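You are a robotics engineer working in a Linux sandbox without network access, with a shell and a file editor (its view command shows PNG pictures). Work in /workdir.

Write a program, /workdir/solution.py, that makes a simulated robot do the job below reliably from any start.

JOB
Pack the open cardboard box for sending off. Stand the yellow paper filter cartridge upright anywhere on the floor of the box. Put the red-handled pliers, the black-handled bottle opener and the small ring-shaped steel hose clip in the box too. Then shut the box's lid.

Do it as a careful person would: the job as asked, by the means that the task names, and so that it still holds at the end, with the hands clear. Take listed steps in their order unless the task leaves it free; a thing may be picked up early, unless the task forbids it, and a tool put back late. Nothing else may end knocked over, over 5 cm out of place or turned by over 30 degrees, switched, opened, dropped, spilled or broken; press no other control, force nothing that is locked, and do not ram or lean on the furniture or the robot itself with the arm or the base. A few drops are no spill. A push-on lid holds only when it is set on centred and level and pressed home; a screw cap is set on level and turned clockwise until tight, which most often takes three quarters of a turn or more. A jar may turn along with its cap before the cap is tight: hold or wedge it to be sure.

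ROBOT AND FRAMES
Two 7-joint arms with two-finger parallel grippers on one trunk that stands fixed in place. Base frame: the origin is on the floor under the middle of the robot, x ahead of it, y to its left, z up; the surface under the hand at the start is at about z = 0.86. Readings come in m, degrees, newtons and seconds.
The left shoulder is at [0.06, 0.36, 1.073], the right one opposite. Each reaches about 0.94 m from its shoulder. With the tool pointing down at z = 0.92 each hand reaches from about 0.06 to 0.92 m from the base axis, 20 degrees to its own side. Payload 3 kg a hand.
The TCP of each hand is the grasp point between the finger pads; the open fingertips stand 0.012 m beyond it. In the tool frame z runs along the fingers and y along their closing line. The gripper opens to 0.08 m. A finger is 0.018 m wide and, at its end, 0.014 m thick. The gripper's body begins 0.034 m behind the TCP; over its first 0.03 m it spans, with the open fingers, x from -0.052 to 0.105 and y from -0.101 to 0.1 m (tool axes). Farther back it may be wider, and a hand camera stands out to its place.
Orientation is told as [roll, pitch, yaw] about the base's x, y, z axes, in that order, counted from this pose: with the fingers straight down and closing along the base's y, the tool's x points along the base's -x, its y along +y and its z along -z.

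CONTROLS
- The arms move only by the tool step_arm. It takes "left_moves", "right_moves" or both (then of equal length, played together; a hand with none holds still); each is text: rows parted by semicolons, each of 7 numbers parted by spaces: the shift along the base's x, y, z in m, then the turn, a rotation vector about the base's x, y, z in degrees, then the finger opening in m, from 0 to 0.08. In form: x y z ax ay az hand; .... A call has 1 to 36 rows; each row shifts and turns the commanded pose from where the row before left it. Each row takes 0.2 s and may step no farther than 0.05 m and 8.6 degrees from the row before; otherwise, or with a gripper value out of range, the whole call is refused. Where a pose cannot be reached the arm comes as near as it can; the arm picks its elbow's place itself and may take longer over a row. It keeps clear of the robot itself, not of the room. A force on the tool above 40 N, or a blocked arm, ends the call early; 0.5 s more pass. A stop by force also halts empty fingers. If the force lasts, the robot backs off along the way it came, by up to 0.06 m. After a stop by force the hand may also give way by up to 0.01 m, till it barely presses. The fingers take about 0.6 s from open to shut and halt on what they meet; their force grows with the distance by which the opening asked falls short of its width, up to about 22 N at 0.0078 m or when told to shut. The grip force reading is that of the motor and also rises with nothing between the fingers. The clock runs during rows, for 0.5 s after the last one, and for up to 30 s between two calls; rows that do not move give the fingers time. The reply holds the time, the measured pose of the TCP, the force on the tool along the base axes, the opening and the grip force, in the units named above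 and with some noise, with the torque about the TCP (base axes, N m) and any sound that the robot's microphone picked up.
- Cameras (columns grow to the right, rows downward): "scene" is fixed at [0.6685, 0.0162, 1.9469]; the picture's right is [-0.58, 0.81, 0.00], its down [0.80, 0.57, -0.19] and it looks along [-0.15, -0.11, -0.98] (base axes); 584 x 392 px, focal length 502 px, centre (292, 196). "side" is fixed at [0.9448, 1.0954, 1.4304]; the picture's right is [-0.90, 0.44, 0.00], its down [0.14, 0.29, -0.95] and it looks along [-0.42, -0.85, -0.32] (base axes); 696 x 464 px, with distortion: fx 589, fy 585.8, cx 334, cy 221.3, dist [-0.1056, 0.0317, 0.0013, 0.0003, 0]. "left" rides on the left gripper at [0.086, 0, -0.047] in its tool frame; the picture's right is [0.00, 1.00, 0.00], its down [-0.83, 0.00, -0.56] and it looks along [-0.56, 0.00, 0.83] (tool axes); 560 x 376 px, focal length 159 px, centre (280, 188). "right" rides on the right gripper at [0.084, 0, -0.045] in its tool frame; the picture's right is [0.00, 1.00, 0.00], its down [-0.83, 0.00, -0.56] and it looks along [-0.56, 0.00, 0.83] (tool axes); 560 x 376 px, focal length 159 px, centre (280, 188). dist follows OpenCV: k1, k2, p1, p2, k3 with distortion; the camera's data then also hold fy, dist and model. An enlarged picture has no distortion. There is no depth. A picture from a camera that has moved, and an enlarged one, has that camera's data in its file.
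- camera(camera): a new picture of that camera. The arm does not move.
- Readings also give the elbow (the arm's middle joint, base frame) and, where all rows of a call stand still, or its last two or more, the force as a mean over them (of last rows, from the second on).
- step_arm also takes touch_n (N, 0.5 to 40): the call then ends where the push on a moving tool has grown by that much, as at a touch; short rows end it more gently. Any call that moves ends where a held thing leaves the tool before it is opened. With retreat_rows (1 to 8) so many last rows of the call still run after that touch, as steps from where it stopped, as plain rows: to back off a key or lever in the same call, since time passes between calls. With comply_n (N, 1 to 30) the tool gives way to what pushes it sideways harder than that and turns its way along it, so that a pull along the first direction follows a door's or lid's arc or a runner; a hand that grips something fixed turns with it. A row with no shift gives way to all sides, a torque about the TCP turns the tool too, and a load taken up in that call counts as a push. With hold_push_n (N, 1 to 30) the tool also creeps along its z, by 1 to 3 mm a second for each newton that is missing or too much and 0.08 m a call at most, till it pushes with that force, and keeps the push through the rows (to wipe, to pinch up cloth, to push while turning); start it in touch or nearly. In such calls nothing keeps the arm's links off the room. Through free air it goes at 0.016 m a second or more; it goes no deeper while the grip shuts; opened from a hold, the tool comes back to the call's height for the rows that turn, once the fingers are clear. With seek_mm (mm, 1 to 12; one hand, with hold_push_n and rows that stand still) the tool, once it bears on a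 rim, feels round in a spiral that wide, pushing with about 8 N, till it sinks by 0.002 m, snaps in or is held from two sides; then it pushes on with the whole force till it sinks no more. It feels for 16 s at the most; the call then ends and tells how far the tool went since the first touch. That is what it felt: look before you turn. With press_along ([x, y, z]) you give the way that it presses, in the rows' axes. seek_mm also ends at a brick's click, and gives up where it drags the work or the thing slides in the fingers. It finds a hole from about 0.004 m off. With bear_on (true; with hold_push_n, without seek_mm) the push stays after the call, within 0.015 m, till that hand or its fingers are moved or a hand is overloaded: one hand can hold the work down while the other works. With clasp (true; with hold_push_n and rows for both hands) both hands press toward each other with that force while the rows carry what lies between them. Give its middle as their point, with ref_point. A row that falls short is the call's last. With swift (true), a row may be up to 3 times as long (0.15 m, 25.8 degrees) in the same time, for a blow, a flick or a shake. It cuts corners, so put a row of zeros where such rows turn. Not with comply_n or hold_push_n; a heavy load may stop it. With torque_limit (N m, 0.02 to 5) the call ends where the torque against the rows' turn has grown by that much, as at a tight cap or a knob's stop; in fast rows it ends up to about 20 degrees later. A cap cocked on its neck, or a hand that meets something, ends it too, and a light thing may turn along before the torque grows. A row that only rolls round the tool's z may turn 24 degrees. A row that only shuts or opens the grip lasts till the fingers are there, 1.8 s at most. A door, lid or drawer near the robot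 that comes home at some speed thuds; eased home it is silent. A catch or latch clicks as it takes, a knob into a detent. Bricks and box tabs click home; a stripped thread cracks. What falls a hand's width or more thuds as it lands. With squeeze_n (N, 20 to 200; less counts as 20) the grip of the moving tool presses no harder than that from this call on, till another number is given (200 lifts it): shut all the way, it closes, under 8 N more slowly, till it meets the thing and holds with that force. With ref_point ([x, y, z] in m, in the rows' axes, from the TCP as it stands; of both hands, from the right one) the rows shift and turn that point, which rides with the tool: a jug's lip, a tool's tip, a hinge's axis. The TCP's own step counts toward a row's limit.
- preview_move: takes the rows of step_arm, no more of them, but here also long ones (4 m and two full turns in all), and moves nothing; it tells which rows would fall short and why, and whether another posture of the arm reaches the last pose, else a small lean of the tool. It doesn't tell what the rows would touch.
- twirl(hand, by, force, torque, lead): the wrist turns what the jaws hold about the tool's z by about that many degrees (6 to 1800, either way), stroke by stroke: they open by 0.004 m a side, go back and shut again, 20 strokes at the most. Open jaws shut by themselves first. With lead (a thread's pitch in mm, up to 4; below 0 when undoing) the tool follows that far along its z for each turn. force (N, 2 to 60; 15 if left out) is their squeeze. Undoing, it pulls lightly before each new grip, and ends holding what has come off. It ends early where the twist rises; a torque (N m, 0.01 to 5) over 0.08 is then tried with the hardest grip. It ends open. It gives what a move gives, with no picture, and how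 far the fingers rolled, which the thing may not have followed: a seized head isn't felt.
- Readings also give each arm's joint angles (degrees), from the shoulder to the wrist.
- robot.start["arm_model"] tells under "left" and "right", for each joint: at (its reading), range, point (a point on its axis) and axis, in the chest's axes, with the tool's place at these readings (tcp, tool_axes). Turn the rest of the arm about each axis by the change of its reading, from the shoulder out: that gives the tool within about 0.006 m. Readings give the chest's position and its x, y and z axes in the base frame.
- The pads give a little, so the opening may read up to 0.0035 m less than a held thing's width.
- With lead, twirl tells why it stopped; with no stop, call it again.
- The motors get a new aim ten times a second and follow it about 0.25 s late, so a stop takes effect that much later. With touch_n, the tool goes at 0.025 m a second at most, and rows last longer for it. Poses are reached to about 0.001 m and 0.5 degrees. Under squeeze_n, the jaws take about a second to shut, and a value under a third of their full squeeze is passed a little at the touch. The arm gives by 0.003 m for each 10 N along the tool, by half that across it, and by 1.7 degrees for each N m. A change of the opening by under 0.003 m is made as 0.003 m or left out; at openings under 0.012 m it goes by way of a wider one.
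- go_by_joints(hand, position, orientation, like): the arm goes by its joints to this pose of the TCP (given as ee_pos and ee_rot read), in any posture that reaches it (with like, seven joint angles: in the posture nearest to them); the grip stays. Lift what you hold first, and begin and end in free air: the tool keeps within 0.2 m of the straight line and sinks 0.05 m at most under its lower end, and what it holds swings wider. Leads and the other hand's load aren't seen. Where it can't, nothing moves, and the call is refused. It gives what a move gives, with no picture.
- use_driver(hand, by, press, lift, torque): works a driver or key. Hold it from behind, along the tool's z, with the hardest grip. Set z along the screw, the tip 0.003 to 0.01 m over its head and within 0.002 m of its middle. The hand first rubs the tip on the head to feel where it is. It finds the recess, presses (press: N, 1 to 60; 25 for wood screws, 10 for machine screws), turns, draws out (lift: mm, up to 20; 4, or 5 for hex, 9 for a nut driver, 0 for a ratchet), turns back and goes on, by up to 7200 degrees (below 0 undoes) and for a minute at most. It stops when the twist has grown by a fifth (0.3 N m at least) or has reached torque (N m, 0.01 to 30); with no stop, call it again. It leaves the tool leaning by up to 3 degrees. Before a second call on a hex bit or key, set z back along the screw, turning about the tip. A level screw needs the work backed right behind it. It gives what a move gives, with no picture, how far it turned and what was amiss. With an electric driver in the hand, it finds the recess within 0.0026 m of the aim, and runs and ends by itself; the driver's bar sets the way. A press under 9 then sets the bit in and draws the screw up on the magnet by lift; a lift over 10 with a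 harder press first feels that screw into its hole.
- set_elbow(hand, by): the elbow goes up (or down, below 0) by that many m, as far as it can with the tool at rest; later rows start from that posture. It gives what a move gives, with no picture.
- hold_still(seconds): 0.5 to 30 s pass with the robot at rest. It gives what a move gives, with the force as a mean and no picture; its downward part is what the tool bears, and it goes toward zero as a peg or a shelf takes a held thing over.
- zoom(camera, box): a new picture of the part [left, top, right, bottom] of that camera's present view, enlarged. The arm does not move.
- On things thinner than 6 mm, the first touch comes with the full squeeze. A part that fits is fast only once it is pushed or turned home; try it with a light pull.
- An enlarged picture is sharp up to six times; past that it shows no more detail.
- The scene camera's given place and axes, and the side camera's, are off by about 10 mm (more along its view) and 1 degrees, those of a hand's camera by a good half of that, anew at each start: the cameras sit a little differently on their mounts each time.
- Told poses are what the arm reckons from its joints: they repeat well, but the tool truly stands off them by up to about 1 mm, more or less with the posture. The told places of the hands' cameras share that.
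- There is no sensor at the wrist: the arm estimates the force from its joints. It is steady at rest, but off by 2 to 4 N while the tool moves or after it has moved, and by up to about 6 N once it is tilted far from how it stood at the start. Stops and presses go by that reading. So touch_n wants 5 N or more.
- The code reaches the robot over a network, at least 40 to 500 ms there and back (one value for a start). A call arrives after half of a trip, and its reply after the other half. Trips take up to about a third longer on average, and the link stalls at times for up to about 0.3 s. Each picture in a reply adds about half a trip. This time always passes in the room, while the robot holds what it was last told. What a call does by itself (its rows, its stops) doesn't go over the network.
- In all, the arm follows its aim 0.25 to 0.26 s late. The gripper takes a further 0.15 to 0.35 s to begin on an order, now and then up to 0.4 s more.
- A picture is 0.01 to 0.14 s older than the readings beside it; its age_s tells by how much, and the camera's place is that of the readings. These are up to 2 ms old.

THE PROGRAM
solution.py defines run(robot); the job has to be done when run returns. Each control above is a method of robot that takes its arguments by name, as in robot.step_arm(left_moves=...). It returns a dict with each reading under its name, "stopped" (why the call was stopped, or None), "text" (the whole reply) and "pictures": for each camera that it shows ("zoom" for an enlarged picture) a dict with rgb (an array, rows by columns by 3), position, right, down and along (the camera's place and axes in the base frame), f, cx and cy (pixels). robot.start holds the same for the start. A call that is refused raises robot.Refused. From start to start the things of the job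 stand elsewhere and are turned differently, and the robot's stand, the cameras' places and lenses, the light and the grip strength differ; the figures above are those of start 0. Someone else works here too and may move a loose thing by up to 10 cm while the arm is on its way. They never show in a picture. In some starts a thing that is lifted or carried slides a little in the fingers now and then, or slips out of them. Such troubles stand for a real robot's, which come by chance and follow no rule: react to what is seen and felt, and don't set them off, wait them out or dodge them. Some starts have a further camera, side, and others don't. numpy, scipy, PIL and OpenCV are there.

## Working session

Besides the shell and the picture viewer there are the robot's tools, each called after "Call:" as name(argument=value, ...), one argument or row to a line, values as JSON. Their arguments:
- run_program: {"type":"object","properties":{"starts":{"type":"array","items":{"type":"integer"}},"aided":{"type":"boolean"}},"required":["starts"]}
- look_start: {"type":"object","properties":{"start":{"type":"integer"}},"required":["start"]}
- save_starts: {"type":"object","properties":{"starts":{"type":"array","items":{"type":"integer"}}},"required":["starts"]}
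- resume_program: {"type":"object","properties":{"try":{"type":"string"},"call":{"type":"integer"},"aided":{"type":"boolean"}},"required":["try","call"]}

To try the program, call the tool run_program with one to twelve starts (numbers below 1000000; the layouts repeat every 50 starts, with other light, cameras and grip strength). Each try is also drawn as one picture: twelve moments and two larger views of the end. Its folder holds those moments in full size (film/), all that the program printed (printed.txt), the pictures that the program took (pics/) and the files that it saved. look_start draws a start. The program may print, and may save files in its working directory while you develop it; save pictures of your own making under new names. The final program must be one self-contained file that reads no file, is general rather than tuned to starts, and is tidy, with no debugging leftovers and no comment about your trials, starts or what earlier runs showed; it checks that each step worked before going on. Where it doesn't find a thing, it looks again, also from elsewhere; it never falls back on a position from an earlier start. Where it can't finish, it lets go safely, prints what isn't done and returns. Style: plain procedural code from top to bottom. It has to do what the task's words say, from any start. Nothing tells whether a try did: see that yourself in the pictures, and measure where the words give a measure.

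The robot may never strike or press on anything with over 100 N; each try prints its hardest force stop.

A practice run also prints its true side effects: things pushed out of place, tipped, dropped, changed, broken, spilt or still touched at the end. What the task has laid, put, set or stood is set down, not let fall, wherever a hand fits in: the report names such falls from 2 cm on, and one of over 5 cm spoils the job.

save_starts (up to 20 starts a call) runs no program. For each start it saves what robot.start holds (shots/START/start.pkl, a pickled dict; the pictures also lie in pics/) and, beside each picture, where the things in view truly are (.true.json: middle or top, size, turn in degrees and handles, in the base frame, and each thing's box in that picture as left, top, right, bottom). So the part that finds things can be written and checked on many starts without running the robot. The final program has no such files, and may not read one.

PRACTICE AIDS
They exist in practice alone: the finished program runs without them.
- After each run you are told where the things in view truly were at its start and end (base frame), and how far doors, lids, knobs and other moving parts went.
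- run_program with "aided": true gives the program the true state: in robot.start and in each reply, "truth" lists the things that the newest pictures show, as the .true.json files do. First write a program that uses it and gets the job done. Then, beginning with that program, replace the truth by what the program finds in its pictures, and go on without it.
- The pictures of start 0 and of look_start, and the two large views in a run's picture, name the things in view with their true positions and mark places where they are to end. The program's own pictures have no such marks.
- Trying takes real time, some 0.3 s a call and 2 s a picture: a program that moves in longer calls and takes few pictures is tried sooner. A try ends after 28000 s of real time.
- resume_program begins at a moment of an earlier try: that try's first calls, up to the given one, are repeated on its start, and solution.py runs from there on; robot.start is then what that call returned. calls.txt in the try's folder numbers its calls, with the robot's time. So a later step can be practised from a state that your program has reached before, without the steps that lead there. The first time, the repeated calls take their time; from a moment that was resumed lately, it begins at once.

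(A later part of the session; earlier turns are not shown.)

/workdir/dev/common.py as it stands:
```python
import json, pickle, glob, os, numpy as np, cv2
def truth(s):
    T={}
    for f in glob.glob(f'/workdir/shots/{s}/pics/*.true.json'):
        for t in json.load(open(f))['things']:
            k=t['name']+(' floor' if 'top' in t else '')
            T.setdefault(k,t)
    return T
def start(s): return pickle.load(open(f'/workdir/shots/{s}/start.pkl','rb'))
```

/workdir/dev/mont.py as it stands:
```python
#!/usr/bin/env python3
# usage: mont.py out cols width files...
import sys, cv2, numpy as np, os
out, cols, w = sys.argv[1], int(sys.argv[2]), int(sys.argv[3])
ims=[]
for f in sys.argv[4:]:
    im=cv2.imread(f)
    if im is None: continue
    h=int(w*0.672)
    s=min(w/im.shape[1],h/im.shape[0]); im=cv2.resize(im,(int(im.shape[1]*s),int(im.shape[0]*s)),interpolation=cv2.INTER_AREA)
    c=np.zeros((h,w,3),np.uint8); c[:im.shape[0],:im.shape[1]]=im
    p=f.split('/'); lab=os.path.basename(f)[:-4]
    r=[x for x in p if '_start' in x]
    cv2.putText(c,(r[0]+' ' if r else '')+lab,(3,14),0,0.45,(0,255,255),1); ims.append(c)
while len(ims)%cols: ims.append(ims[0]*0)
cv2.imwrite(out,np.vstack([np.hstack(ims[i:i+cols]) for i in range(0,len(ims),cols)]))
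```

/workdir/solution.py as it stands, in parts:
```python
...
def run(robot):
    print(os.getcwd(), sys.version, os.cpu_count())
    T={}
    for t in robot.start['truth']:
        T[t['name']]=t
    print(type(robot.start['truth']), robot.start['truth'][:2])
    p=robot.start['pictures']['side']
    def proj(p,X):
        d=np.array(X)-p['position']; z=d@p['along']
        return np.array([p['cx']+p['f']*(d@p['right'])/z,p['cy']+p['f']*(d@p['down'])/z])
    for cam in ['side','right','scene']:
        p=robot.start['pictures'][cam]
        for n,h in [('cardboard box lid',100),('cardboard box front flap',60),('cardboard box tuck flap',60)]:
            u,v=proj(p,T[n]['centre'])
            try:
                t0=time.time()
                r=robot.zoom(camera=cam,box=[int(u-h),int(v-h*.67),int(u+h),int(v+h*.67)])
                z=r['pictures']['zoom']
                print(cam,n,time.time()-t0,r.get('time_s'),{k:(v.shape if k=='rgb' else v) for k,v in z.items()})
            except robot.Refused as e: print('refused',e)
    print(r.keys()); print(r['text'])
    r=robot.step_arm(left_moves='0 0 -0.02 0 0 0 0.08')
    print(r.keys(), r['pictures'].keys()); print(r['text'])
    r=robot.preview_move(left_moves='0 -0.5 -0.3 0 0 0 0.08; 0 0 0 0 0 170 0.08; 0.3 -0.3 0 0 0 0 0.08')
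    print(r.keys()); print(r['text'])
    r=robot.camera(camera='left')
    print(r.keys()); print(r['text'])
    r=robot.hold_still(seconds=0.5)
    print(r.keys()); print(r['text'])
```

View /workdir/dev/m.png

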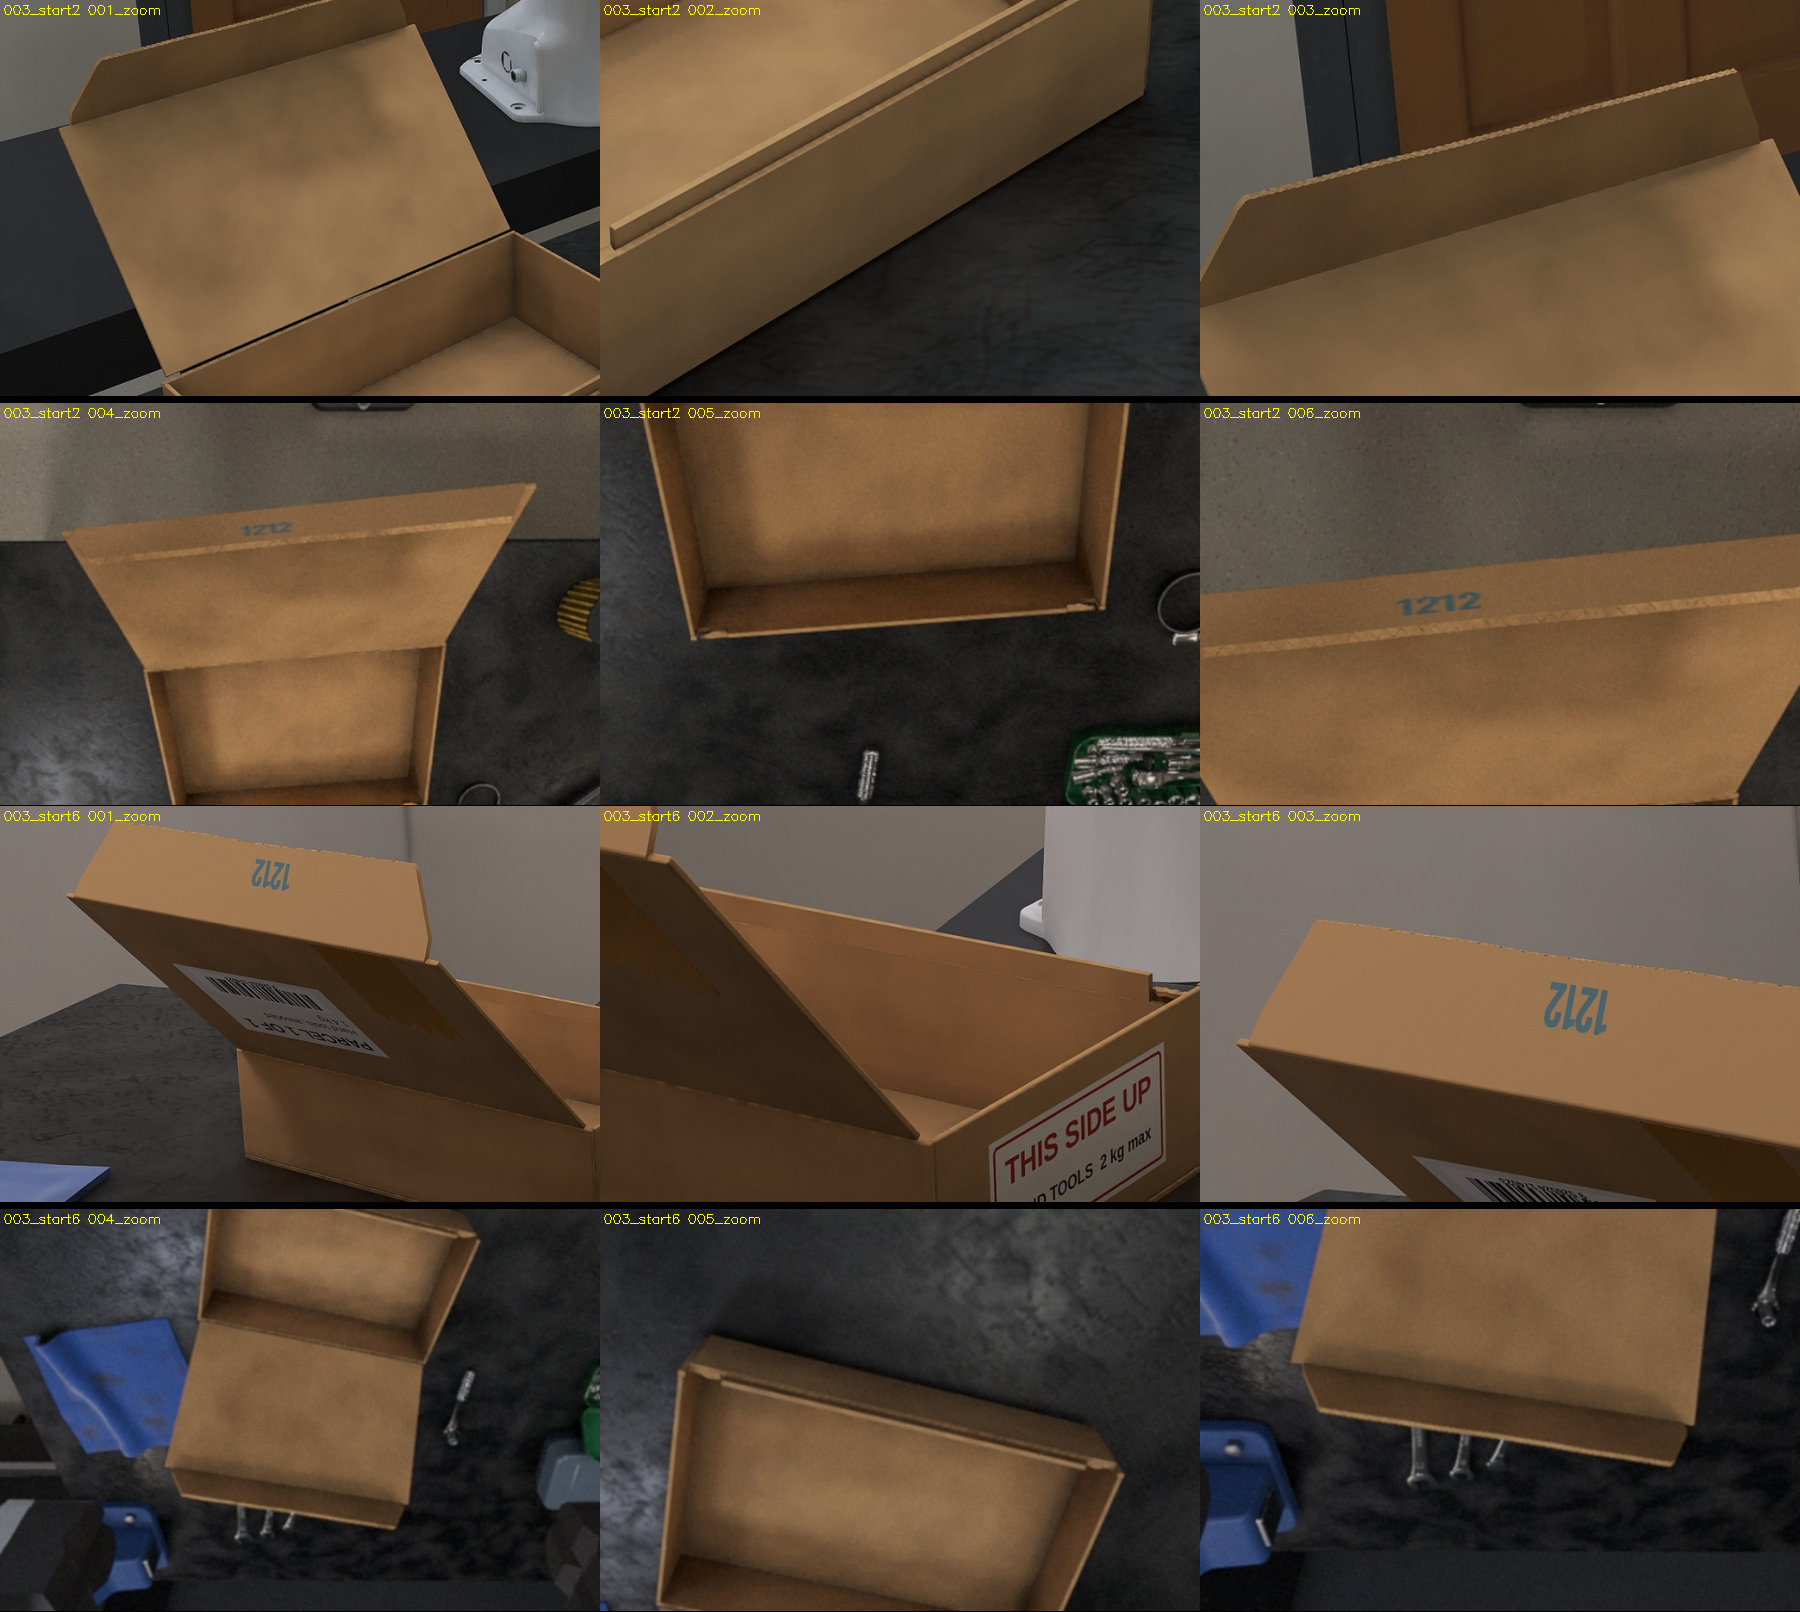

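```bash
cd /workdir/dev; python3 -c "
from common import *
import collections
A=collections.defaultdict(list)
for s in range(30):
    T=truth(s)
    f=T.get('cardboard box floor')
    if not f: continue
    a=np.radians(f['yaw']); u=np.array([np.cos(a),np.sin(a),0]); v=np.array([-u[1],u[0],0]); o=np.array(f['top'])*[1,1,0]
    L=lambda p:[(np.array(p)-o)@u,(np.array(p)-o)@v,p[2]]
    for n in ['cardboard box','cardboard box lid','cardboard box tuck flap','cardboard box front flap']:
        if n not in T: continue
        for k in ['centre','pivot']:
            if k in T[n]: A[n+' '+k].append(L(T[n][k]))
        if 'handles' in T[n]: A[n+' h'].append(L(T[n]['handles'][0]))
    for n in ['pliers','bottle opener']:
        t=T[n]; a=np.radians(t['yaw']); u=np.array([np.cos(a),np.sin(a),0]); v=np.array([-u[1],u[0],0]); d=np.array(t['handles'][0])-t['centre']
        A[n].append([d@u,d@v,t['handles'][0][2]])
for k,v in A.items(): print(k,np.round(np.mean(v,0),4),np.round(np.std(v,0),4),len(v))
"
cat > /workdir/dev/lib0.py <<'E'
import numpy as np, cv2, json, pickle
from scipy.spatial.transform import Rotation as Rot
R0=np.diag([-1.,1,-1]); Z=np.array([0,0,1.])
S={}
def note(r):
    if 'left_ee_pos' in r: S['r']=r
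    if 'truth' in r:
        for t in r['truth']: S.setdefault('T',{})[t['name']+(' floor' if 'top' in t else '')]=t
    return r
def pose(h):
    r=S['r']; return np.array(r[h+'_ee_pos']), Rot.from_euler('xyz',r[h+'_ee_rot'],degrees=True).as_matrix()@R0
def rot(axis,deg): return Rot.from_rotvec(np.array(axis,float)*np.radians(deg)).as_matrix()
def down(yaw): return rot(Z,yaw)@R0
def rows(h,way,op,step=0.04,turn=8):
    p,R=pose(h); out=[]
    for q,Q in way:
        d=np.array(q)-p; w=np.degrees(Rot.from_matrix(Q@R.T).as_rotvec())
        n=int(max(1,np.ceil(np.linalg.norm(d)/step),np.ceil(np.linalg.norm(w)/turn)))
        out+=[np.r_[d/n,w/n,op]]*n; p,R=np.array(q),Q
    return out
def go(robot,h,way,op,step=0.04,turn=8,**kw):
    rs=rows(h,way,op,step,turn)
    for i in range(0,len(rs),36):
        r=note(getattr(robot,'step_arm')(**{h+'_moves':';'.join(' '.join('%.5f'%x for x in w) for w in rs[i:i+36])},**kw))
        if r['stopped']: print('STOP',r['stopped']); break
    return r
def proj(p,X):
    d=np.array(X)-p['position']; z=d@p['along']
    return np.array([p['cx']+p['f']*(d@p['right'])/z,p['cy']+p['f']*(d@p['down'])/z])
def zoom_at(robot,cam,X,half):
    p=robot.start['pictures'][cam]; u,v=proj(p,X); h=half*p['f']/np.linalg.norm(np.array(X)-p['position'])
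    H,W=p['rgb'].shape[:2]
    return note(robot.zoom(camera=cam,box=[int(max(0,u-h)),int(max(0,v-h*.67)),int(min(W,u+h)),int(min(H,v+h*.67))]))
def boxframe():
    f=S['T']['cardboard box floor']; a=np.radians(f['yaw']); u=np.array([np.cos(a),np.sin(a),0]); v=np.array([-u[1],u[0],0])
    return np.array(f['top'])*[1,1,0],u,v,f['yaw']
def report(tag,h='right'):
    T=S['T']; r=S['r']; o,u,v,_=boxframe(); F=np.array(r[h+'_contact_force'])
    print(tag,'t',r['time_s'],'lid',T['cardboard box lid']['now'],'tuck',T['cardboard box tuck flap']['now'],'front',T.get('cardboard box front flap',{}).get('now'),'box',T['cardboard box floor']['top'],T['cardboard box floor']['yaw'],'F uvz',np.round([F@u,F@v,F[2]],1),r.get('sound',''), [l for l in r['text'].split('\n') if 'sound' in l or 'heard' in l])
E
cat > /workdir/dev/e1.py <<'E'
def run(robot):
    note(robot.start)
    o,u,v,yaw=boxframe()
    hinge=o+0.0715*v+0.924*Z
    def lidpt(a,r,n):
        a=np.radians(a); return hinge+r*(-v*np.cos(a)+Z*np.sin(a))+n*(v*np.sin(a)+Z*np.cos(a))
    # fingers close along u; camera behind
    yaw_t=np.degrees(np.arctan2(-v[1],-v[0]))
    print(yaw_t)
    go(robot,'left',[([0.45,0.4,1.25],down(0))],0.08)
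    p,R=pose('right')
    go(robot,'right',[(p,down(yaw_t/2)),(p,down(yaw_t))],0.0)
    D=down(yaw_t)
    def at(a,r=0.125,n=0.012):
        tilt=np.interp(a,[0,60,130],[0,20,40])
        Q=rot(-u,tilt)@D
        tip=lidpt(a,r,n)
        return tip-0.005*Q[:,2],Q
    q,Q=at(140); print(Q[:,2]@v)
    go(robot,'right',[(q+0.12*Z+0.03*v,Q),(q,Q)],0.0); report('behind')
    for a0,a1 in [(140,110),(110,90),(90,70),(70,45),(45,25),(25,15),(15,8),(8,2)]:
        go(robot,'right',[at(a) for a in np.linspace(a0+15,a1,8)],0.0,step=0.01); robot_r=note(robot.camera(camera='scene')); report('at %d'%a1)
        if a1<50: zoom_at(robot,'side',o+0.94*Z-0.03*v,0.17)
        go(robot,'right',[at(a1+15)],0.0,step=0.01); note(robot.hold_still(seconds=1.5)); report('   back')
    go(robot,'right',[(pose('right')[0]+0.15*Z,D)],0.0); note(robot.hold_still(seconds=5)); report('end')
    zoom_at(robot,'side',o+0.94*Z-0.03*v,0.17)
E
cd /workdir; cat dev/lib0.py dev/e1.py > solution.py
```

```text
cardboard box centre [0.    0.    0.891] [0. 0. 0.] 28
cardboard box lid centre [-3.000e-04  1.163e-01  9.770e-01] [0.0007 0.0002 0.    ] 30
cardboard box lid pivot [-1.00e-04  7.14e-02  9.24e-01] [0.0004 0.0003 0.    ] 30
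cardboard box lid h [-3.000e-04  1.611e-01  1.030e+00] [0.0008 0.0003 0.    ] 30
cardboard box tuck flap centre [-0.0021  0.155   1.048 ] [0.0009 0.0003 0.    ] 30
cardboard box tuck flap pivot [-3.000e-04  1.611e-01  1.030e+00] [0.0008 0.0003 0.    ] 30
cardboard box tuck flap h [-4.000e-04  1.498e-01  1.063e+00] [0.0008 0.0003 0.    ] 30
cardboard box front flap centre [ 2.00e-04 -7.31e-02  8.90e-01] [0.0005 0.0002 0.    ] 29
cardboard box front flap pivot [ 2.00e-04 -7.31e-02  8.62e-01] [0.0005 0.0002 0.    ] 29
cardboard box front flap h [ 2.00e-04 -7.31e-02  9.15e-01] [0.0005 0.0002 0.    ] 29
pliers [-0.0404  0.0077  0.867 ] [0.0004 0.0005 0.    ] 30
bottle opener [-3.12e-02  3.00e-04  8.71e-01] [0.0003 0.0003 0.    ] 30
```

Call:
run_program(
  starts=[2],
  aided=true,
)

```text
start 2: the program ran to its end; ended at 81 s after 43 calls; force stops 0; side effects: none; picture: runs/004_start2/film.png
truly, at the start (base frame, m): new filter element middle [0.479, 0.069, 0.885], turned 36.0 degrees; cardboard box top [0.576, -0.176, 0.862], turned 94.0 degrees; pliers middle [0.496, 0.298, 0.868], turned -138.0 degrees; bottle opener middle [0.66, 0.134, 0.872], turned 137.0 degrees; hose clip middle [0.668, 0.023, 0.866], turned 94.0 degrees; cardboard box lid middle [0.46, -0.185, 0.977], turned to 130.1 degrees (shut 0.0, open 170.0); cardboard box tuck flap middle [0.422, -0.19, 1.048], turned to 59.0 degrees (shut 0.0, open 100.0); cardboard box middle [0.576, -0.176, 0.891], turned 94.0 degrees; cardboard box front flap middle [0.649, -0.17, 0.89], turned to 0.0 degrees (shut 0.0, open 88.0)
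truly, at the end (base frame, m): new filter element middle [0.479, 0.069, 0.885], turned 36.0 degrees; cardboard box top [0.619, -0.172, 0.862], turned 94.0 degrees; pliers middle [0.496, 0.298, 0.868], turned -138.0 degrees; bottle opener middle [0.66, 0.134, 0.872], turned 137.0 degrees; hose clip middle [0.668, 0.023, 0.866], turned 94.0 degrees; cardboard box lid middle [0.617, -0.173, 0.93], turned to 5.2 degrees (shut 0.0, open 170.0); cardboard box tuck flap middle [0.697, -0.169, 0.921], turned to 59.1 degrees (shut 0.0, open 100.0); cardboard box middle [0.619, -0.172, 0.891], turned 94.0 degrees; cardboard box front flap middle [0.692, -0.167, 0.89], turned to 0.0 degrees (shut 0.0, open 88.0); bit ratchet middle [0.839, -0.185, 0.867], turned -6.0 degrees; short extension bar middle [0.793, -0.007, 0.867], turned 4.0 degrees; stubby extension bar middle [0.804, -0.012, 0.867], turned 102.0 degrees; 4.5 mm socket middle [0.821, -0.016, 0.873], turned -50.0 degrees; bit ratchet drive socket middle [0.885, -0.19, 0.878], turned to 0.0 degrees (shut 0.0, open 360.0); 5 mm socket middle [0.81, 0.004, 0.873], turned -110.0 degrees; 4 mm socket middle [0.821, -0.004, 0.873], turned -85.0 degrees
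truly, parts that move: cardboard box lid turns from 0 (shut) to 170 (open) degrees: 130.1 at the start, 5.2 to 130.1 on the way, 5.2 at the end; cardboard box tuck flap turns from 0 (shut) to 100 (open) degrees: 59 at the start, 59 to 59.1 on the way, 59.1 at the end; cardboard box front flap turns from 0 (shut) to 88 (open) degrees: 0 at the start, 0 to 0 on the way, 0 at the end; bit ratchet drive socket turns from 0 (shut) to 360 (open) degrees: 0 at the start, 0 to 0 on the way, 0 at the end
4.000000000000002
-0.6427876096865391
behind t 7.0 lid 130.1 tuck 59.0 front 0.0 box [0.576, -0.176, 0.862] 94.0 F uvz [-1.  -0.2  0.5]  []
at 110 t 11.4 lid 127.5 tuck 59.0 front 0.0 box [0.578, -0.176, 0.872] 95.0 F uvz [-0.3  0.1 -0.4]  []
   back t 16.0 lid 127.3 tuck 59.0 front 0.0 box [0.577, -0.176, 0.863] 95.0 F uvz [-2.5 -0.1 -1.2]  []
at 90 t 19.8 lid 125.2 tuck 59.0 front 0.0 box [0.62, -0.172, 0.873] 94.0 F uvz [-1.3 -0.1  0.2]  []
   back t 24.4 lid 122.4 tuck 59.1 front 0.0 box [0.619, -0.172, 0.862] 94.0 F uvz [-0.7 -2.  -0.9]  []
at 70 t 28.2 lid 90.0 tuck 59.1 front 0.0 box [0.619, -0.172, 0.862] 94.0 F uvz [-0.6 -0.6 -1.3]  []
   back t 32.7 lid 90.0 tuck 59.1 front 0.0 box [0.619, -0.172, 0.862] 94.0 F uvz [-2.1  0.6 -1.4]  []
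at 45 t 36.6 lid 62.1 tuck 59.1 front 0.0 box [0.619, -0.172, 0.862] 94.0 F uvz [ 0.2 -0.1 -0.6]  []
   back t 41.7 lid 62.1 tuck 59.1 front 0.0 box [0.619, -0.172, 0.862] 94.0 F uvz [ 0.1 -1.1 -1.3]  []
at 25 t 45.6 lid 36.9 tuck 59.1 front 0.0 box [0.619, -0.172, 0.862] 94.0 F uvz [-0.7 -0.4  0.2]  []
   back t 50.6 lid 36.9 tuck 59.1 front 0.0 box [0.619, -0.172, 0.862] 94.0 F uvz [-1.5 -0.1 -0.2]  []
at 15 t 53.1 lid 23.6 tuck 59.1 front 0.0 box [0.619, -0.172, 0.862] 94.0 F uvz [-2.5  0.1 -1. ]  []
   back t 58.2 lid 23.6 tuck 59.1 front 0.0 box [0.619, -0.172, 0.862] 94.0 F uvz [-0.4 -0.6 -0.8]  []
at 8 t 60.6 lid 13.2 tuck 59.1 front 0.0 box [0.619, -0.172, 0.862] 94.0 F uvz [-0.  -0.5  1.3]  []
   back t 65.6 lid 13.2 tuck 59.1 front 0.0 box [0.619, -0.172, 0.862] 94.0 F uvz [ 0.7  0.4 -1. ]  []
at 2 t 68.1 lid 5.2 tuck 59.1 front 0.0 box [0.619, -0.172, 0.862] 94.0 F uvz [-0.8  1.6  0. ]  []
   back t 73.1 lid 5.2 tuck 59.1 front 0.0 box [0.619, -0.172, 0.862] 94.0 F uvz [-1.6  1.  -2.6]  []
end t 80.7 lid 5.2 tuck 59.1 front 0.0 box [0.619, -0.172, 0.862] 94.0 F uvz [-1.2  1.   0.2]  []
```

```bash
cd /workdir; ls runs/004_start2/pics | grep png | tr '\n' ' '; dev/mont.py dev/m.png 3 560 $(ls runs/004_start2/pics/*zoom.png | tail -3) runs/004_start2/film/0[123]*
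```

```text
000_left.png 000_right.png 000_scene.png 000_side.png 006_scene.png 011_scene.png 016_scene.png 021_scene.png 022_zoom.png 027_scene.png 028_zoom.png 033_scene.png 034_zoom.png 039_scene.png 040_zoom.png 045_scene.png 046_zoom.png 053_zoom.png 
```

View /workdir/dev/m.png

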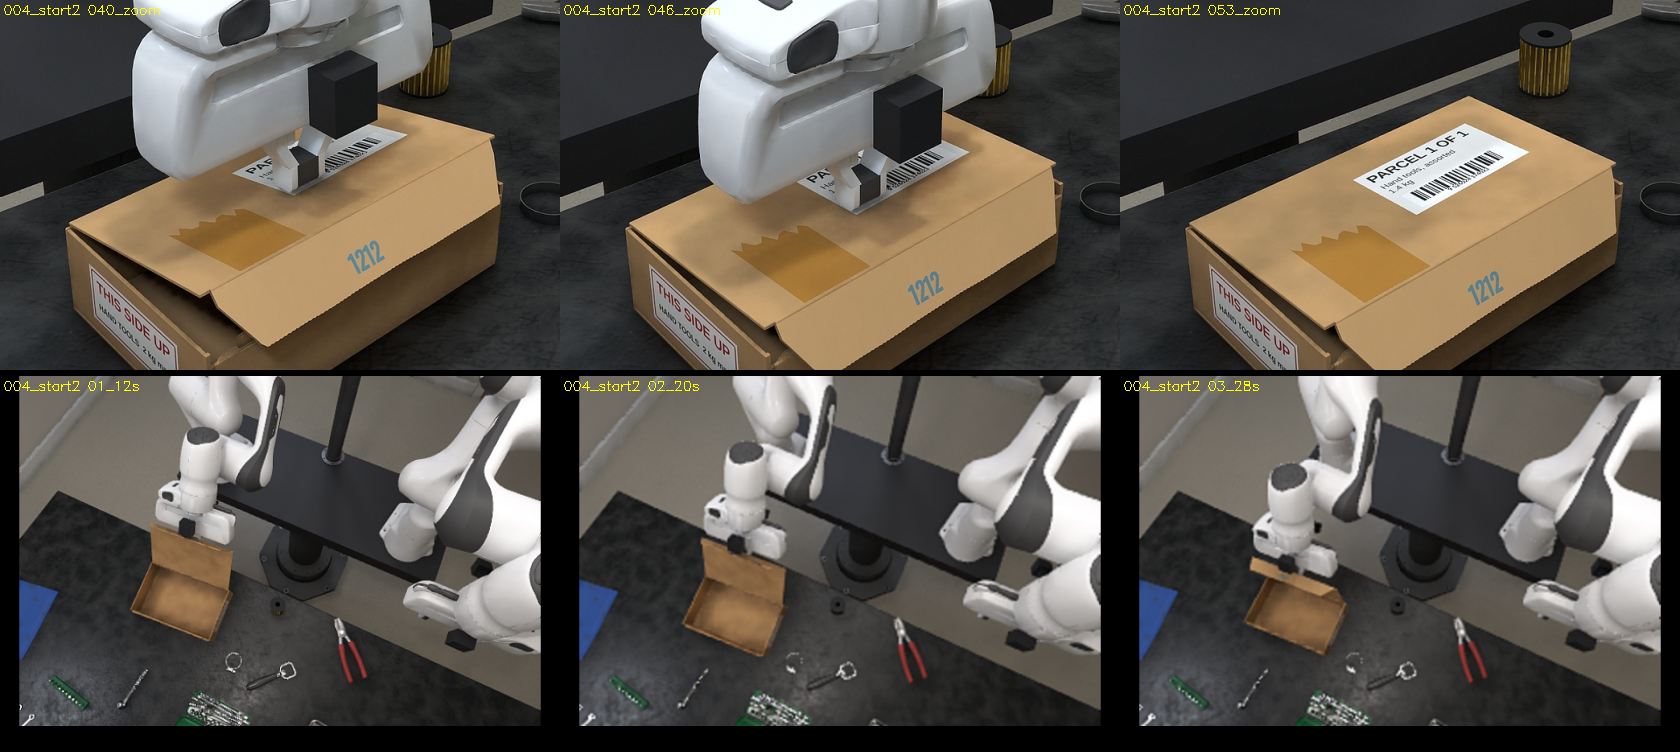

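```bash
cd /workdir; cat > dev/e2.py <<'E'
def run(robot):
    note(robot.start)
    out={}
    sp=robot.start['pictures']['side']
    go(robot,'left',[([0.45,0.45,1.25],down(0))],0.08)
    P=np.array([0.62,-0.2,1.27]); d=P-sp['position']; az=np.degrees(np.arctan2(d[1],d[0])); print(az)
    y=az-90
    for k,(yy,op) in enumerate([(y,0.08),(y-90,0.08),(y-90,0.0)]):
        go(robot,'right',[(P,down(yy))],op); go(robot,'right',[(P,down(yy))]*5,op)
        r=zoom_at(robot,'side',P+0.05*Z,0.16); out['hand%d'%k]=(r['pictures']['zoom'],pose('right'))
    go(robot,'right',[([0.45,-0.45,1.25],down(0))],0.08)
    for n in ['new filter element','pliers','bottle opener','hose clip']:
        t=S['T'][n]; c=np.array(t['centre'])
        go(robot,'left',[(np.r_[c[0]+0.085,c[1],1.10],down(0))],0.08)
        r=note(robot.camera(camera='left')); p=r['pictures']['left']
        u,v=proj(p,c); h=70 if n in('pliers','bottle opener') else 47
        r=robot.zoom(camera='left',box=[int(u-h*1.2),int(v-h*.8),int(u+h*1.2),int(v+h*.8)])
        out[n]=(p,r['pictures']['zoom'],t)
        r=zoom_at(robot,'side',c,0.1)
    pickle.dump(out,open('out.pkl','wb'))
E
cat dev/lib0.py dev/e2.py > solution.py
```

```text
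(no output)
```

Call:
run_program(
  starts=[2],
  aided=true,
)

```text
start 2: the program ran to its end; ended at 36 s after 27 calls; force stops 0; side effects: none; picture: runs/005_start2/film.png
truly, at the start (base frame, m): new filter element middle [0.479, 0.069, 0.885], turned 36.0 degrees; cardboard box top [0.576, -0.176, 0.862], turned 94.0 degrees; pliers middle [0.496, 0.298, 0.868], turned -138.0 degrees; bottle opener middle [0.66, 0.134, 0.872], turned 137.0 degrees; hose clip middle [0.668, 0.023, 0.866], turned 94.0 degrees; cardboard box lid middle [0.46, -0.185, 0.977], turned to 130.1 degrees (shut 0.0, open 170.0); cardboard box tuck flap middle [0.422, -0.19, 1.048], turned to 59.0 degrees (shut 0.0, open 100.0); cardboard box middle [0.576, -0.176, 0.891], turned 94.0 degrees; cardboard box front flap middle [0.649, -0.17, 0.89], turned to 0.0 degrees (shut 0.0, open 88.0)
truly, at the end (base frame, m): new filter element middle [0.479, 0.069, 0.885], turned 36.0 degrees; cardboard box top [0.576, -0.176, 0.862], turned 94.0 degrees; pliers middle [0.496, 0.298, 0.868], turned -138.0 degrees; bottle opener middle [0.66, 0.134, 0.872], turned 137.0 degrees; hose clip middle [0.668, 0.023, 0.866], turned 94.0 degrees; cardboard box lid middle [0.46, -0.185, 0.977], turned to 130.1 degrees (shut 0.0, open 170.0); ratchet reversing dial middle [0.811, 0.024, 0.875], turned to 25.0 degrees (shut -25.0, open 25.0); ratchet drive square middle [0.796, 0.023, 0.87], turned to -0.0 degrees (shut 0.0, open 360.0); breaker bar middle [0.775, 0.046, 0.867], turned 89.0 degrees; socket tin lid middle [0.863, 0.05, 0.896], turned to 129.0 degrees (shut 0.0, open 129.0); 5 mm socket middle [0.81, 0.004, 0.873], turned -110.0 degrees; ratchet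 middle [0.804, 0.069, 0.871], turned -89.0 degrees; short extension bar middle [0.793, -0.007, 0.867], turned 4.0 degrees; long extension bar middle [0.785, 0.054, 0.866], turned -174.0 degrees; 8 mm socket middle [0.821, 0.045, 0.873], turned -75.0 degrees; 6 mm socket middle [0.822, 0.022, 0.873], turned -70.0 degrees
truly, parts that move: cardboard box lid turns from 0 (shut) to 170 (open) degrees: 130.1 at the start, 130.1 to 130.1 on the way, 130.1 at the end; cardboard box tuck flap turns from 0 (shut) to 100 (open) degrees: 59 at the start, 59 to 59 on the way, 59 at the end; cardboard box front flap turns from 0 (shut) to 88 (open) degrees: 0 at the start, 0 to 0 on the way, 0 at the end; breaker bar head turns from 0 (shut) to 90 (open) degrees: -0 at the start, -0 to -0 on the way, -0 at the end; ratchet drive square turns from 0 (shut) to 360 (open) degrees: -0 at the start, -0 to -0 on the way, -0 at the end; socket tin lid turns from 0 (shut) to 129 (open) degrees: 129 at the start, 129 to 129 on the way, 129 at the end; ratchet reversing dial turns from -25 (shut) to 25 (open) degrees: 25 at the start, 25 to 25 on the way, 25 at the end
145.75078516820508
```

```bash
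cd /workdir; cat > dev/v1.py <<'E'
import pickle, numpy as np, cv2
exec(open('/workdir/dev/lib0.py').read())
o=pickle.load(open('/workdir/runs/005_start2/out.pkl','rb'))
def ortho(p,org,a,b,w,h,res):
    xs=(np.arange(w)-w/2)*res; ys=(np.arange(h)-h/2)*res
    X=org+xs[None,:,None]*a+ys[:,None,None]*b
    d=X-p['position']; z=d@p['along']
    im=cv2.remap(p['rgb'][:,:,::-1].copy(),(p['cx']-.5+p['f']*(d@p['right'])/z).astype('f4'),(p['cy']-.5+p['f']*(d@p['down'])/z).astype('f4'),cv2.INTER_CUBIC)
    return im
def grid(im,res,step=0.01):
    h,w=im.shape[:2]; g=im.copy()
    for k in range(-30,31):
        c=(0,0,255) if k==0 else (0,255,255) if k%5==0 else (0,160,0)
        x=int(w/2+k*step/res); y=int(h/2+k*step/res)
        cv2.line(g,(x,0),(x,h),c,1); cv2.line(g,(0,y),(w,y),c,1)
    return cv2.addWeighted(g,0.35,im,0.65,0)
ims=[]
for k in range(3):
    p,(P,R)=o['hand%d'%k]
    ims.append(grid(ortho(p,P-0.05*R[:,2],R[:,0] if k==0 else R[:,1],R[:,2],600,400,0.0004),0.0004))
row=np.hstack(ims); ims=[]
for n in ['pliers','bottle opener']:
    _,p,t=o[n]; a=np.radians(t['yaw']); u=np.array([np.cos(a),np.sin(a),0]); v=np.array([-u[1],u[0],0])
    im=ortho(p,np.array(t['centre']),u,-v,900,400,0.00025); ims.append(grid((255*(im/255)**.7).astype('u1'),0.00025))
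row2=np.hstack(ims); ims=[]
for n in ['new filter element','hose clip']:
    _,p,t=o[n]; a=np.radians(t['yaw']); u=np.array([np.cos(a),np.sin(a),0]); v=np.array([-u[1],u[0],0])
    c=np.array(t['centre']); c[2]=t['foot_top_z'][1]
    im=ortho(p,c,u,-v,400,400,0.0002); ims.append(grid((255*(im/255)**.7).astype('u1'),0.0002))
import glob
fs=sorted(glob.glob('/workdir/runs/005_start2/pics/*zoom.png'))[3:]
s=[cv2.resize(cv2.imread(f),(500,333))[66:266] for f in fs[1::2]]
ims.append(np.vstack(s[:2])); ims.append(np.vstack(s[2:]))
cv2.imwrite('/workdir/dev/m.png',np.vstack([row,row2,np.hstack(ims)]))
E
python3 dev/v1.py
```

```text
(no output)
```

View /workdir/dev/m.png

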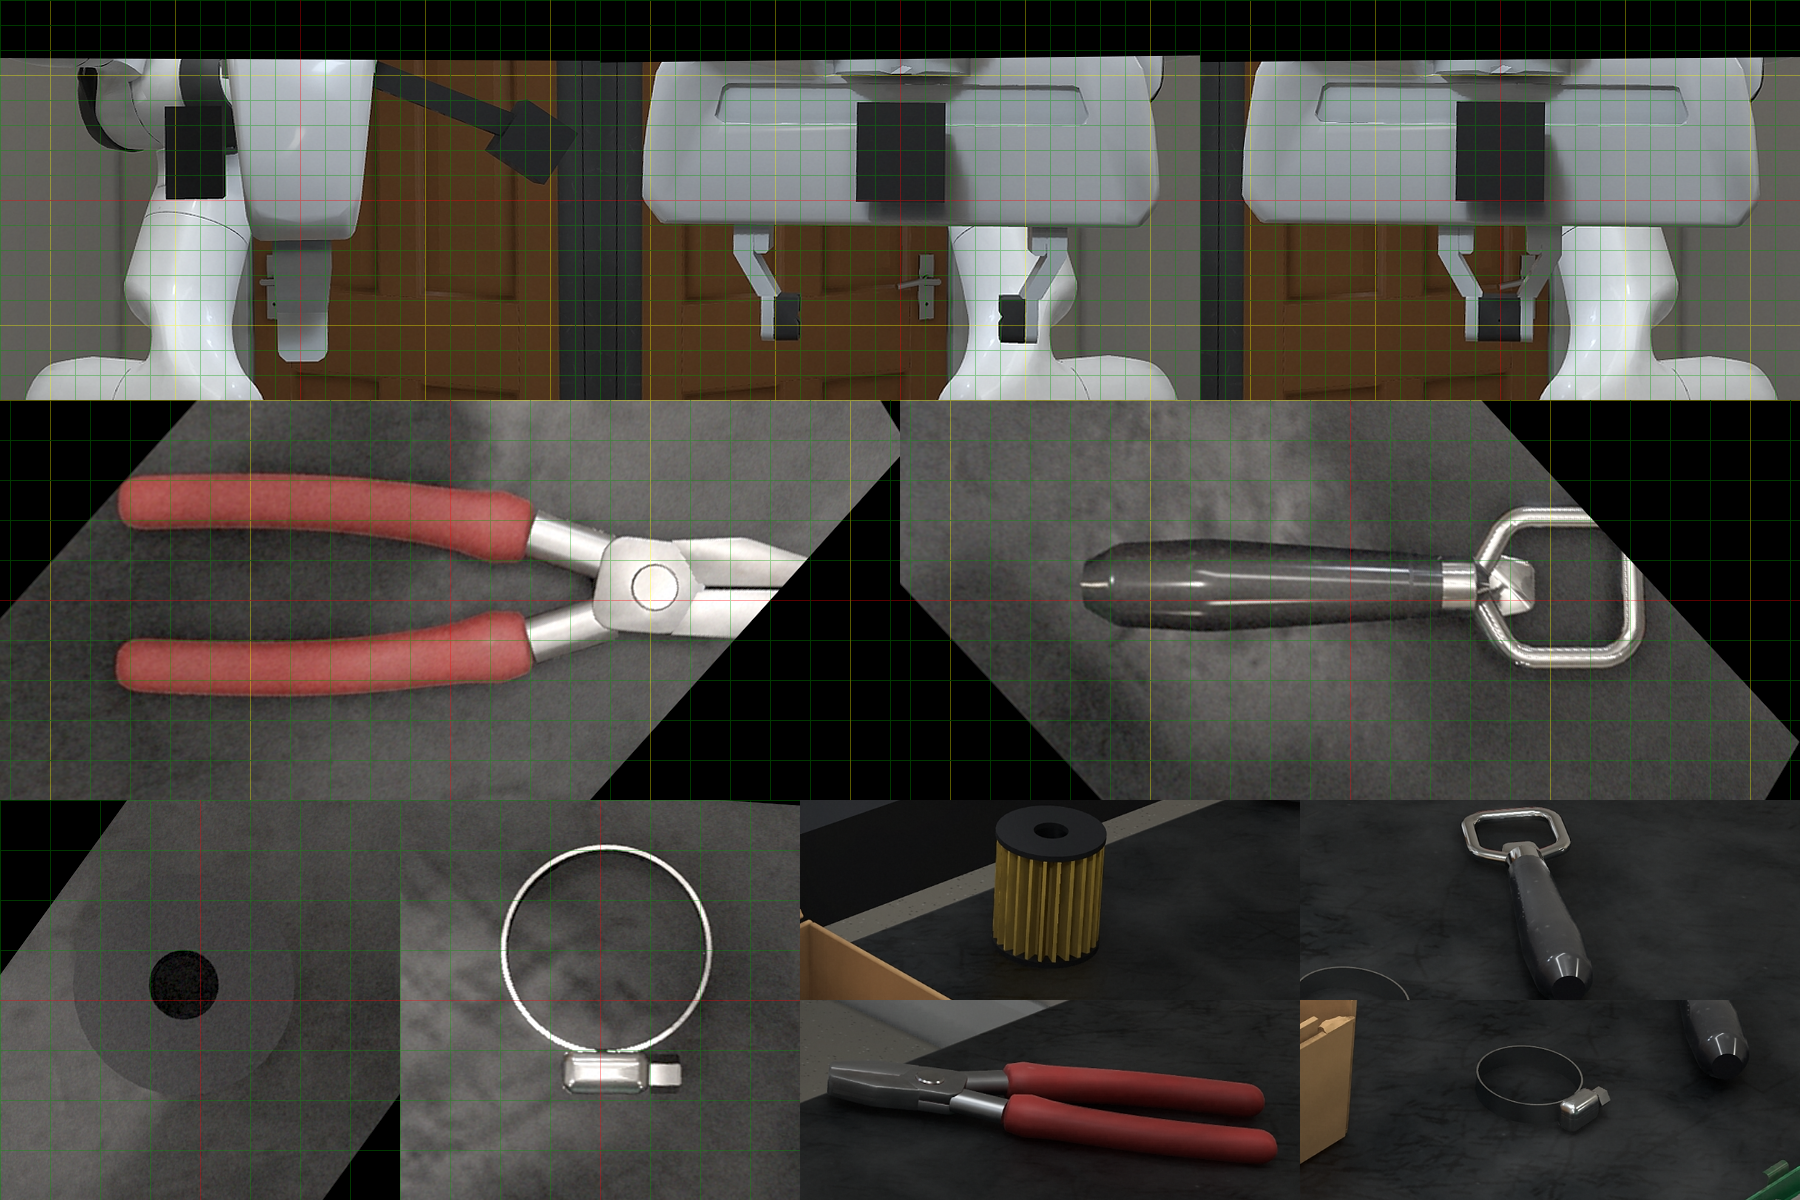

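```bash
cd /workdir; cat > dev/e3.py <<'E'
def wrap(a,lo): return (a-lo)%360+lo
def yaw_of(R): return np.degrees(np.arctan2(-R[1,0],-R[0,0]))
def carry(robot,h,p,Q,op,lo=-215):
    p0,Q0=pose(h); a=wrap(yaw_of(Q0),lo); b=wrap(yaw_of(Q),lo); n=int(abs(b-a)//60)+1
    return go(robot,h,[(p0+(p-p0)*k/n,down(a+(b-a)*k/n)) for k in range(1,n)]+[(p,Q)],op)
def show(n):
    t=S['T'][n]; o,u,v,yaw=boxframe(); c=np.array(t['centre']); r=S['r']
    print('  ',n,'uv',np.round([(c-o)@u,(c-o)@v,c[2]],3),'yaw',wrap(t['yaw']-yaw,-180),'tilt',t['tilt'],t['foot_top_z'],'op',r['left_opening'],r['left_grasp_force'],'F',r.get('left_mean force'),r['left_wrist_torque'],'box',S['T']['cardboard box floor']['top'],S['T']['cardboard box lid']['now'])
def run(robot):
    note(robot.start); h='left'
    go(robot,'right',[([0.35,-0.6,1.25],down(0))],0.08)
    o,u,v,yaw=boxframe()
    for n,gx,gz,w,(pu,pv,pa,pz) in [('new filter element',0,0.904,0.044,(0.07,0.03,None,0.9065)),('pliers',0.05,0.875,0.024,(0.05,-0.025,-22,0.892)),('bottle opener',-0.01,0.878,0.02,(-0.04,-0.027,160,0.892)),('hose clip',0,0.876,0.042,(0.015,0.035,None,0.893))]:
        t=S['T'][n]; c=np.array(t['centre']); a=np.radians(t['yaw']); e=np.array([np.cos(a),np.sin(a),0]); e2=np.array([-e[1],e[0],0])
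        g=c+gx*e; g[2]=gz
        gy=wrap(t['yaw'],-90) if wrap(t['yaw'],-90)<90 else wrap(t['yaw'],-90)-180
        py=yaw+pa+gy-t['yaw'] if pa is not None else yaw+90+180
        if n=='hose clip': g+=0.008*e2; gy=wrap(t['yaw']+90,-90) if wrap(t['yaw']+90,-90)<90 else wrap(t['yaw']+90,-90)-180; gy=gy+90 if gy<0 else gy-90
        if pa is None: py=yaw+90
        carry(robot,h,np.r_[g[:2],1.12],down(gy),min(0.08,w+0.03))
        note(robot.hold_still(seconds=1)); note(robot.camera(camera='left')); show(n)
        go(robot,h,[(g,down(gy))],min(0.08,w+0.03),step=0.02)
        go(robot,h,[(g,down(gy))],0.0); show(n)
        go(robot,h,[(np.r_[g[:2],1.12],down(gy))],0.0,step=0.02)
        note(robot.hold_still(seconds=1)); note(robot.camera(camera='left')); show(n); ww=S['r']['left_opening']
        q=o+pu*u+pv*v+pz*Z
        carry(robot,h,np.r_[q[:2],1.12],down(py),0.0); print(py,pose(h)[0]-q,S['r']['left_joint angles'])
        go(robot,h,[(q+0.03*Z,down(py))],0.0,step=0.02)
        go(robot,h,[(q,down(py))],0.0,touch_n=6); zoom_at(robot,'side',o+0.92*Z,0.17); show(n); print(pose(h)[0]-q)
        go(robot,h,[pose(h)],ww+0.008); go(robot,h,[(np.r_[q[:2],1.12],down(py))],ww+0.008,step=0.02)
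        note(robot.camera(camera='left')); show(n)
    carry(robot,h,np.array([0.4,0.5,1.25]),down(0),0.08)
    zoom_at(robot,'scene',o+0.9*Z,0.2)
E
cat dev/lib0.py dev/e3.py > solution.py
```

```text
(no output)
```

Call:
run_program(
  starts=[2],
  aided=true,
)

```text
start 2: the program ran to its end; ended at 139 s after 63 calls; force stops 0; side effects: none; picture: runs/006_start2/film.png
truly, at the start (base frame, m): new filter element middle [0.479, 0.069, 0.885], turned 36.0 degrees; cardboard box top [0.576, -0.176, 0.862], turned 94.0 degrees; pliers middle [0.496, 0.298, 0.868], turned -138.0 degrees; bottle opener middle [0.66, 0.134, 0.872], turned 137.0 degrees; hose clip middle [0.668, 0.023, 0.866], turned 94.0 degrees; cardboard box lid middle [0.46, -0.185, 0.977], turned to 130.1 degrees (shut 0.0, open 170.0); cardboard box tuck flap middle [0.422, -0.19, 1.048], turned to 59.0 degrees (shut 0.0, open 100.0); cardboard box middle [0.576, -0.176, 0.891], turned 94.0 degrees; cardboard box front flap middle [0.649, -0.17, 0.89], turned to 0.0 degrees (shut 0.0, open 88.0)
truly, at the end (base frame, m): new filter element middle [0.541, -0.089, 0.887], turned -176.0 degrees; cardboard box top [0.576, -0.172, 0.862], turned 94.0 degrees; pliers middle [0.518, 0.223, 0.868], turned -115.0 degrees; bottle opener middle [0.602, -0.216, 0.874], turned -106.0 degrees; hose clip middle [0.576, -0.007, 0.866], turned 71.0 degrees; cardboard box lid middle [0.449, -0.18, 0.965], turned to 143.3 degrees (shut 0.0, open 170.0)
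truly, parts that move: cardboard box lid turns from 0 (shut) to 170 (open) degrees: 130.1 at the start, 130.1 to 143.3 on the way, 143.3 at the end; cardboard box tuck flap turns from 0 (shut) to 100 (open) degrees: 59 at the start, 59 to 80.7 on the way, 80.7 at the end; cardboard box front flap turns from 0 (shut) to 88 (open) degrees: 0 at the start, 0 to 0 on the way, -0 at the end; breaker bar head turns from 0 (shut) to 90 (open) degrees: -0 at the start, -0 to -0 on the way, -0 at the end; ratchet drive square turns from 0 (shut) to 360 (open) degrees: -0 at the start, -0 to -0 on the way, -0 at the end; ratchet reversing dial turns from -25 (shut) to 25 (open) degrees: 25 at the start, 25 to 25 on the way, 25 at the end; bit ratchet drive socket turns from 0 (shut) to 360 (open) degrees: 0 at the start, 0 to 0 on the way, 0 at the end
18, 0.06] box [0.576, -0.174, 0.862] 131.8
   pliers uv [0.4   0.03  0.868] yaw 151.0 tilt 1 [0.858, 0.877] op 0.0 17.3 F [-0.34, -2.32, -4.08] [0.19, 0.04, -0.02] box [0.576, -0.174, 0.862] 131.8
252.0 [1.48722431e-04 4.77885643e-04 2.27900000e-01] [21.4, 37.6, 33.6, 62.4, -20.2, 85.3, -57.4]
   pliers uv [0.4   0.03  0.868] yaw 151.0 tilt 1 [0.858, 0.877] op 0.0 17.1 F None [-0.11, -0.1, 0.15] box [0.576, -0.174, 0.862] 131.8
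[6.48722431e-04 7.78856434e-05 2.00000000e-04]
   pliers uv [0.4   0.03  0.868] yaw 151.0 tilt 1 [0.858, 0.877] op 0.0081 0.1 F None [0.29, -0.03, 0.11] box [0.576, -0.174, 0.862] 131.8
   bottle opener uv [ 0.301 -0.105  0.872] yaw 43.0 tilt 0 [0.86, 0.883] op 0.0502 0.1 F [-1.75, -0.9, 0.13] [0.03, -0.19, 0.04] box [0.576, -0.174, 0.862] 131.8
   bottle opener uv [ 0.301 -0.105  0.872] yaw 43.0 tilt 0 [0.86, 0.883] op 0.0191 23.0 F None [-0.15, -0.18, 0.17] box [0.576, -0.174, 0.862] 131.8
   bottle opener uv [ 0.301 -0.105  1.113] yaw 43.0 tilt 1 [1.101, 1.125] op 0.0191 22.8 F [-0.98, -3.09, -2.88] [0.22, 0.0, 0.07] box [0.576, -0.174, 0.862] 131.8
74.0 [0.00987551 0.05241914 0.2265    ] [40.4, 55.8, 9.9, 25.4, -8.3, 99.0, 100.3]
   bottle opener uv [-0.045 -0.025  0.885] yaw 160.0 tilt 1 [0.873, 0.897] op 0.0187 22.8 F None [-0.2, 0.13, 0.14] box [0.576, -0.177, 0.862] 131.8
[ 4.75511693e-04  1.91372193e-05 -4.00000000e-04]
   bottle opener uv [-0.046 -0.024  0.874] yaw 160.0 tilt 0 [0.862, 0.885] op 0.0267 0.1 F None [-0.07, -0.02, 0.01] box [0.576, -0.177, 0.862] 131.8
   hose clip uv [ 0.193 -0.106  0.866] yaw 0.0 tilt 0 [0.86, 0.872] op 0.0719 0.0 F [0.72, -4.69, -1.65] [0.43, 0.15, 0.16] box [0.576, -0.177, 0.862] 131.8
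   hose clip uv [ 0.193 -0.098  0.866] yaw 0.0 tilt 0 [0.86, 0.872] op 0.0484 23.1 F None [0.12, -0.17, 0.1] box [0.576, -0.177, 0.862] 131.8
   hose clip uv [ 0.193 -0.098  1.11 ] yaw 0.0 tilt 0 [1.103, 1.116] op 0.0484 23.3 F [-0.23, -1.68, -0.92] [0.03, -0.1, 0.14] box [0.576, -0.177, 0.862] 131.8
STOP stopped in row 5 (left hand): the held thing left the tool; the commanded pose is now the measured one
184.0 [0.07876109 0.12317802 0.2266    ] [25.4, 25.3, 13.4, 77.1, -5.9, 78.4, -77.9]
   hose clip uv [ 0.17  -0.012  0.866] yaw -23.0 tilt 0 [0.86, 0.872] op 0.0 17.0 F None [-0.07, 0.32, 0.12] box [0.576, -0.177, 0.862] 141.5
[ 0.00026109 -0.00022198  0.        ]
   hose clip uv [ 0.165 -0.012  0.866] yaw -23.0 tilt 0 [0.86, 0.872] op 0.056 0.1 F None [-0.15, 0.02, 0.02] box [0.576, -0.172, 0.862] 143.3
```

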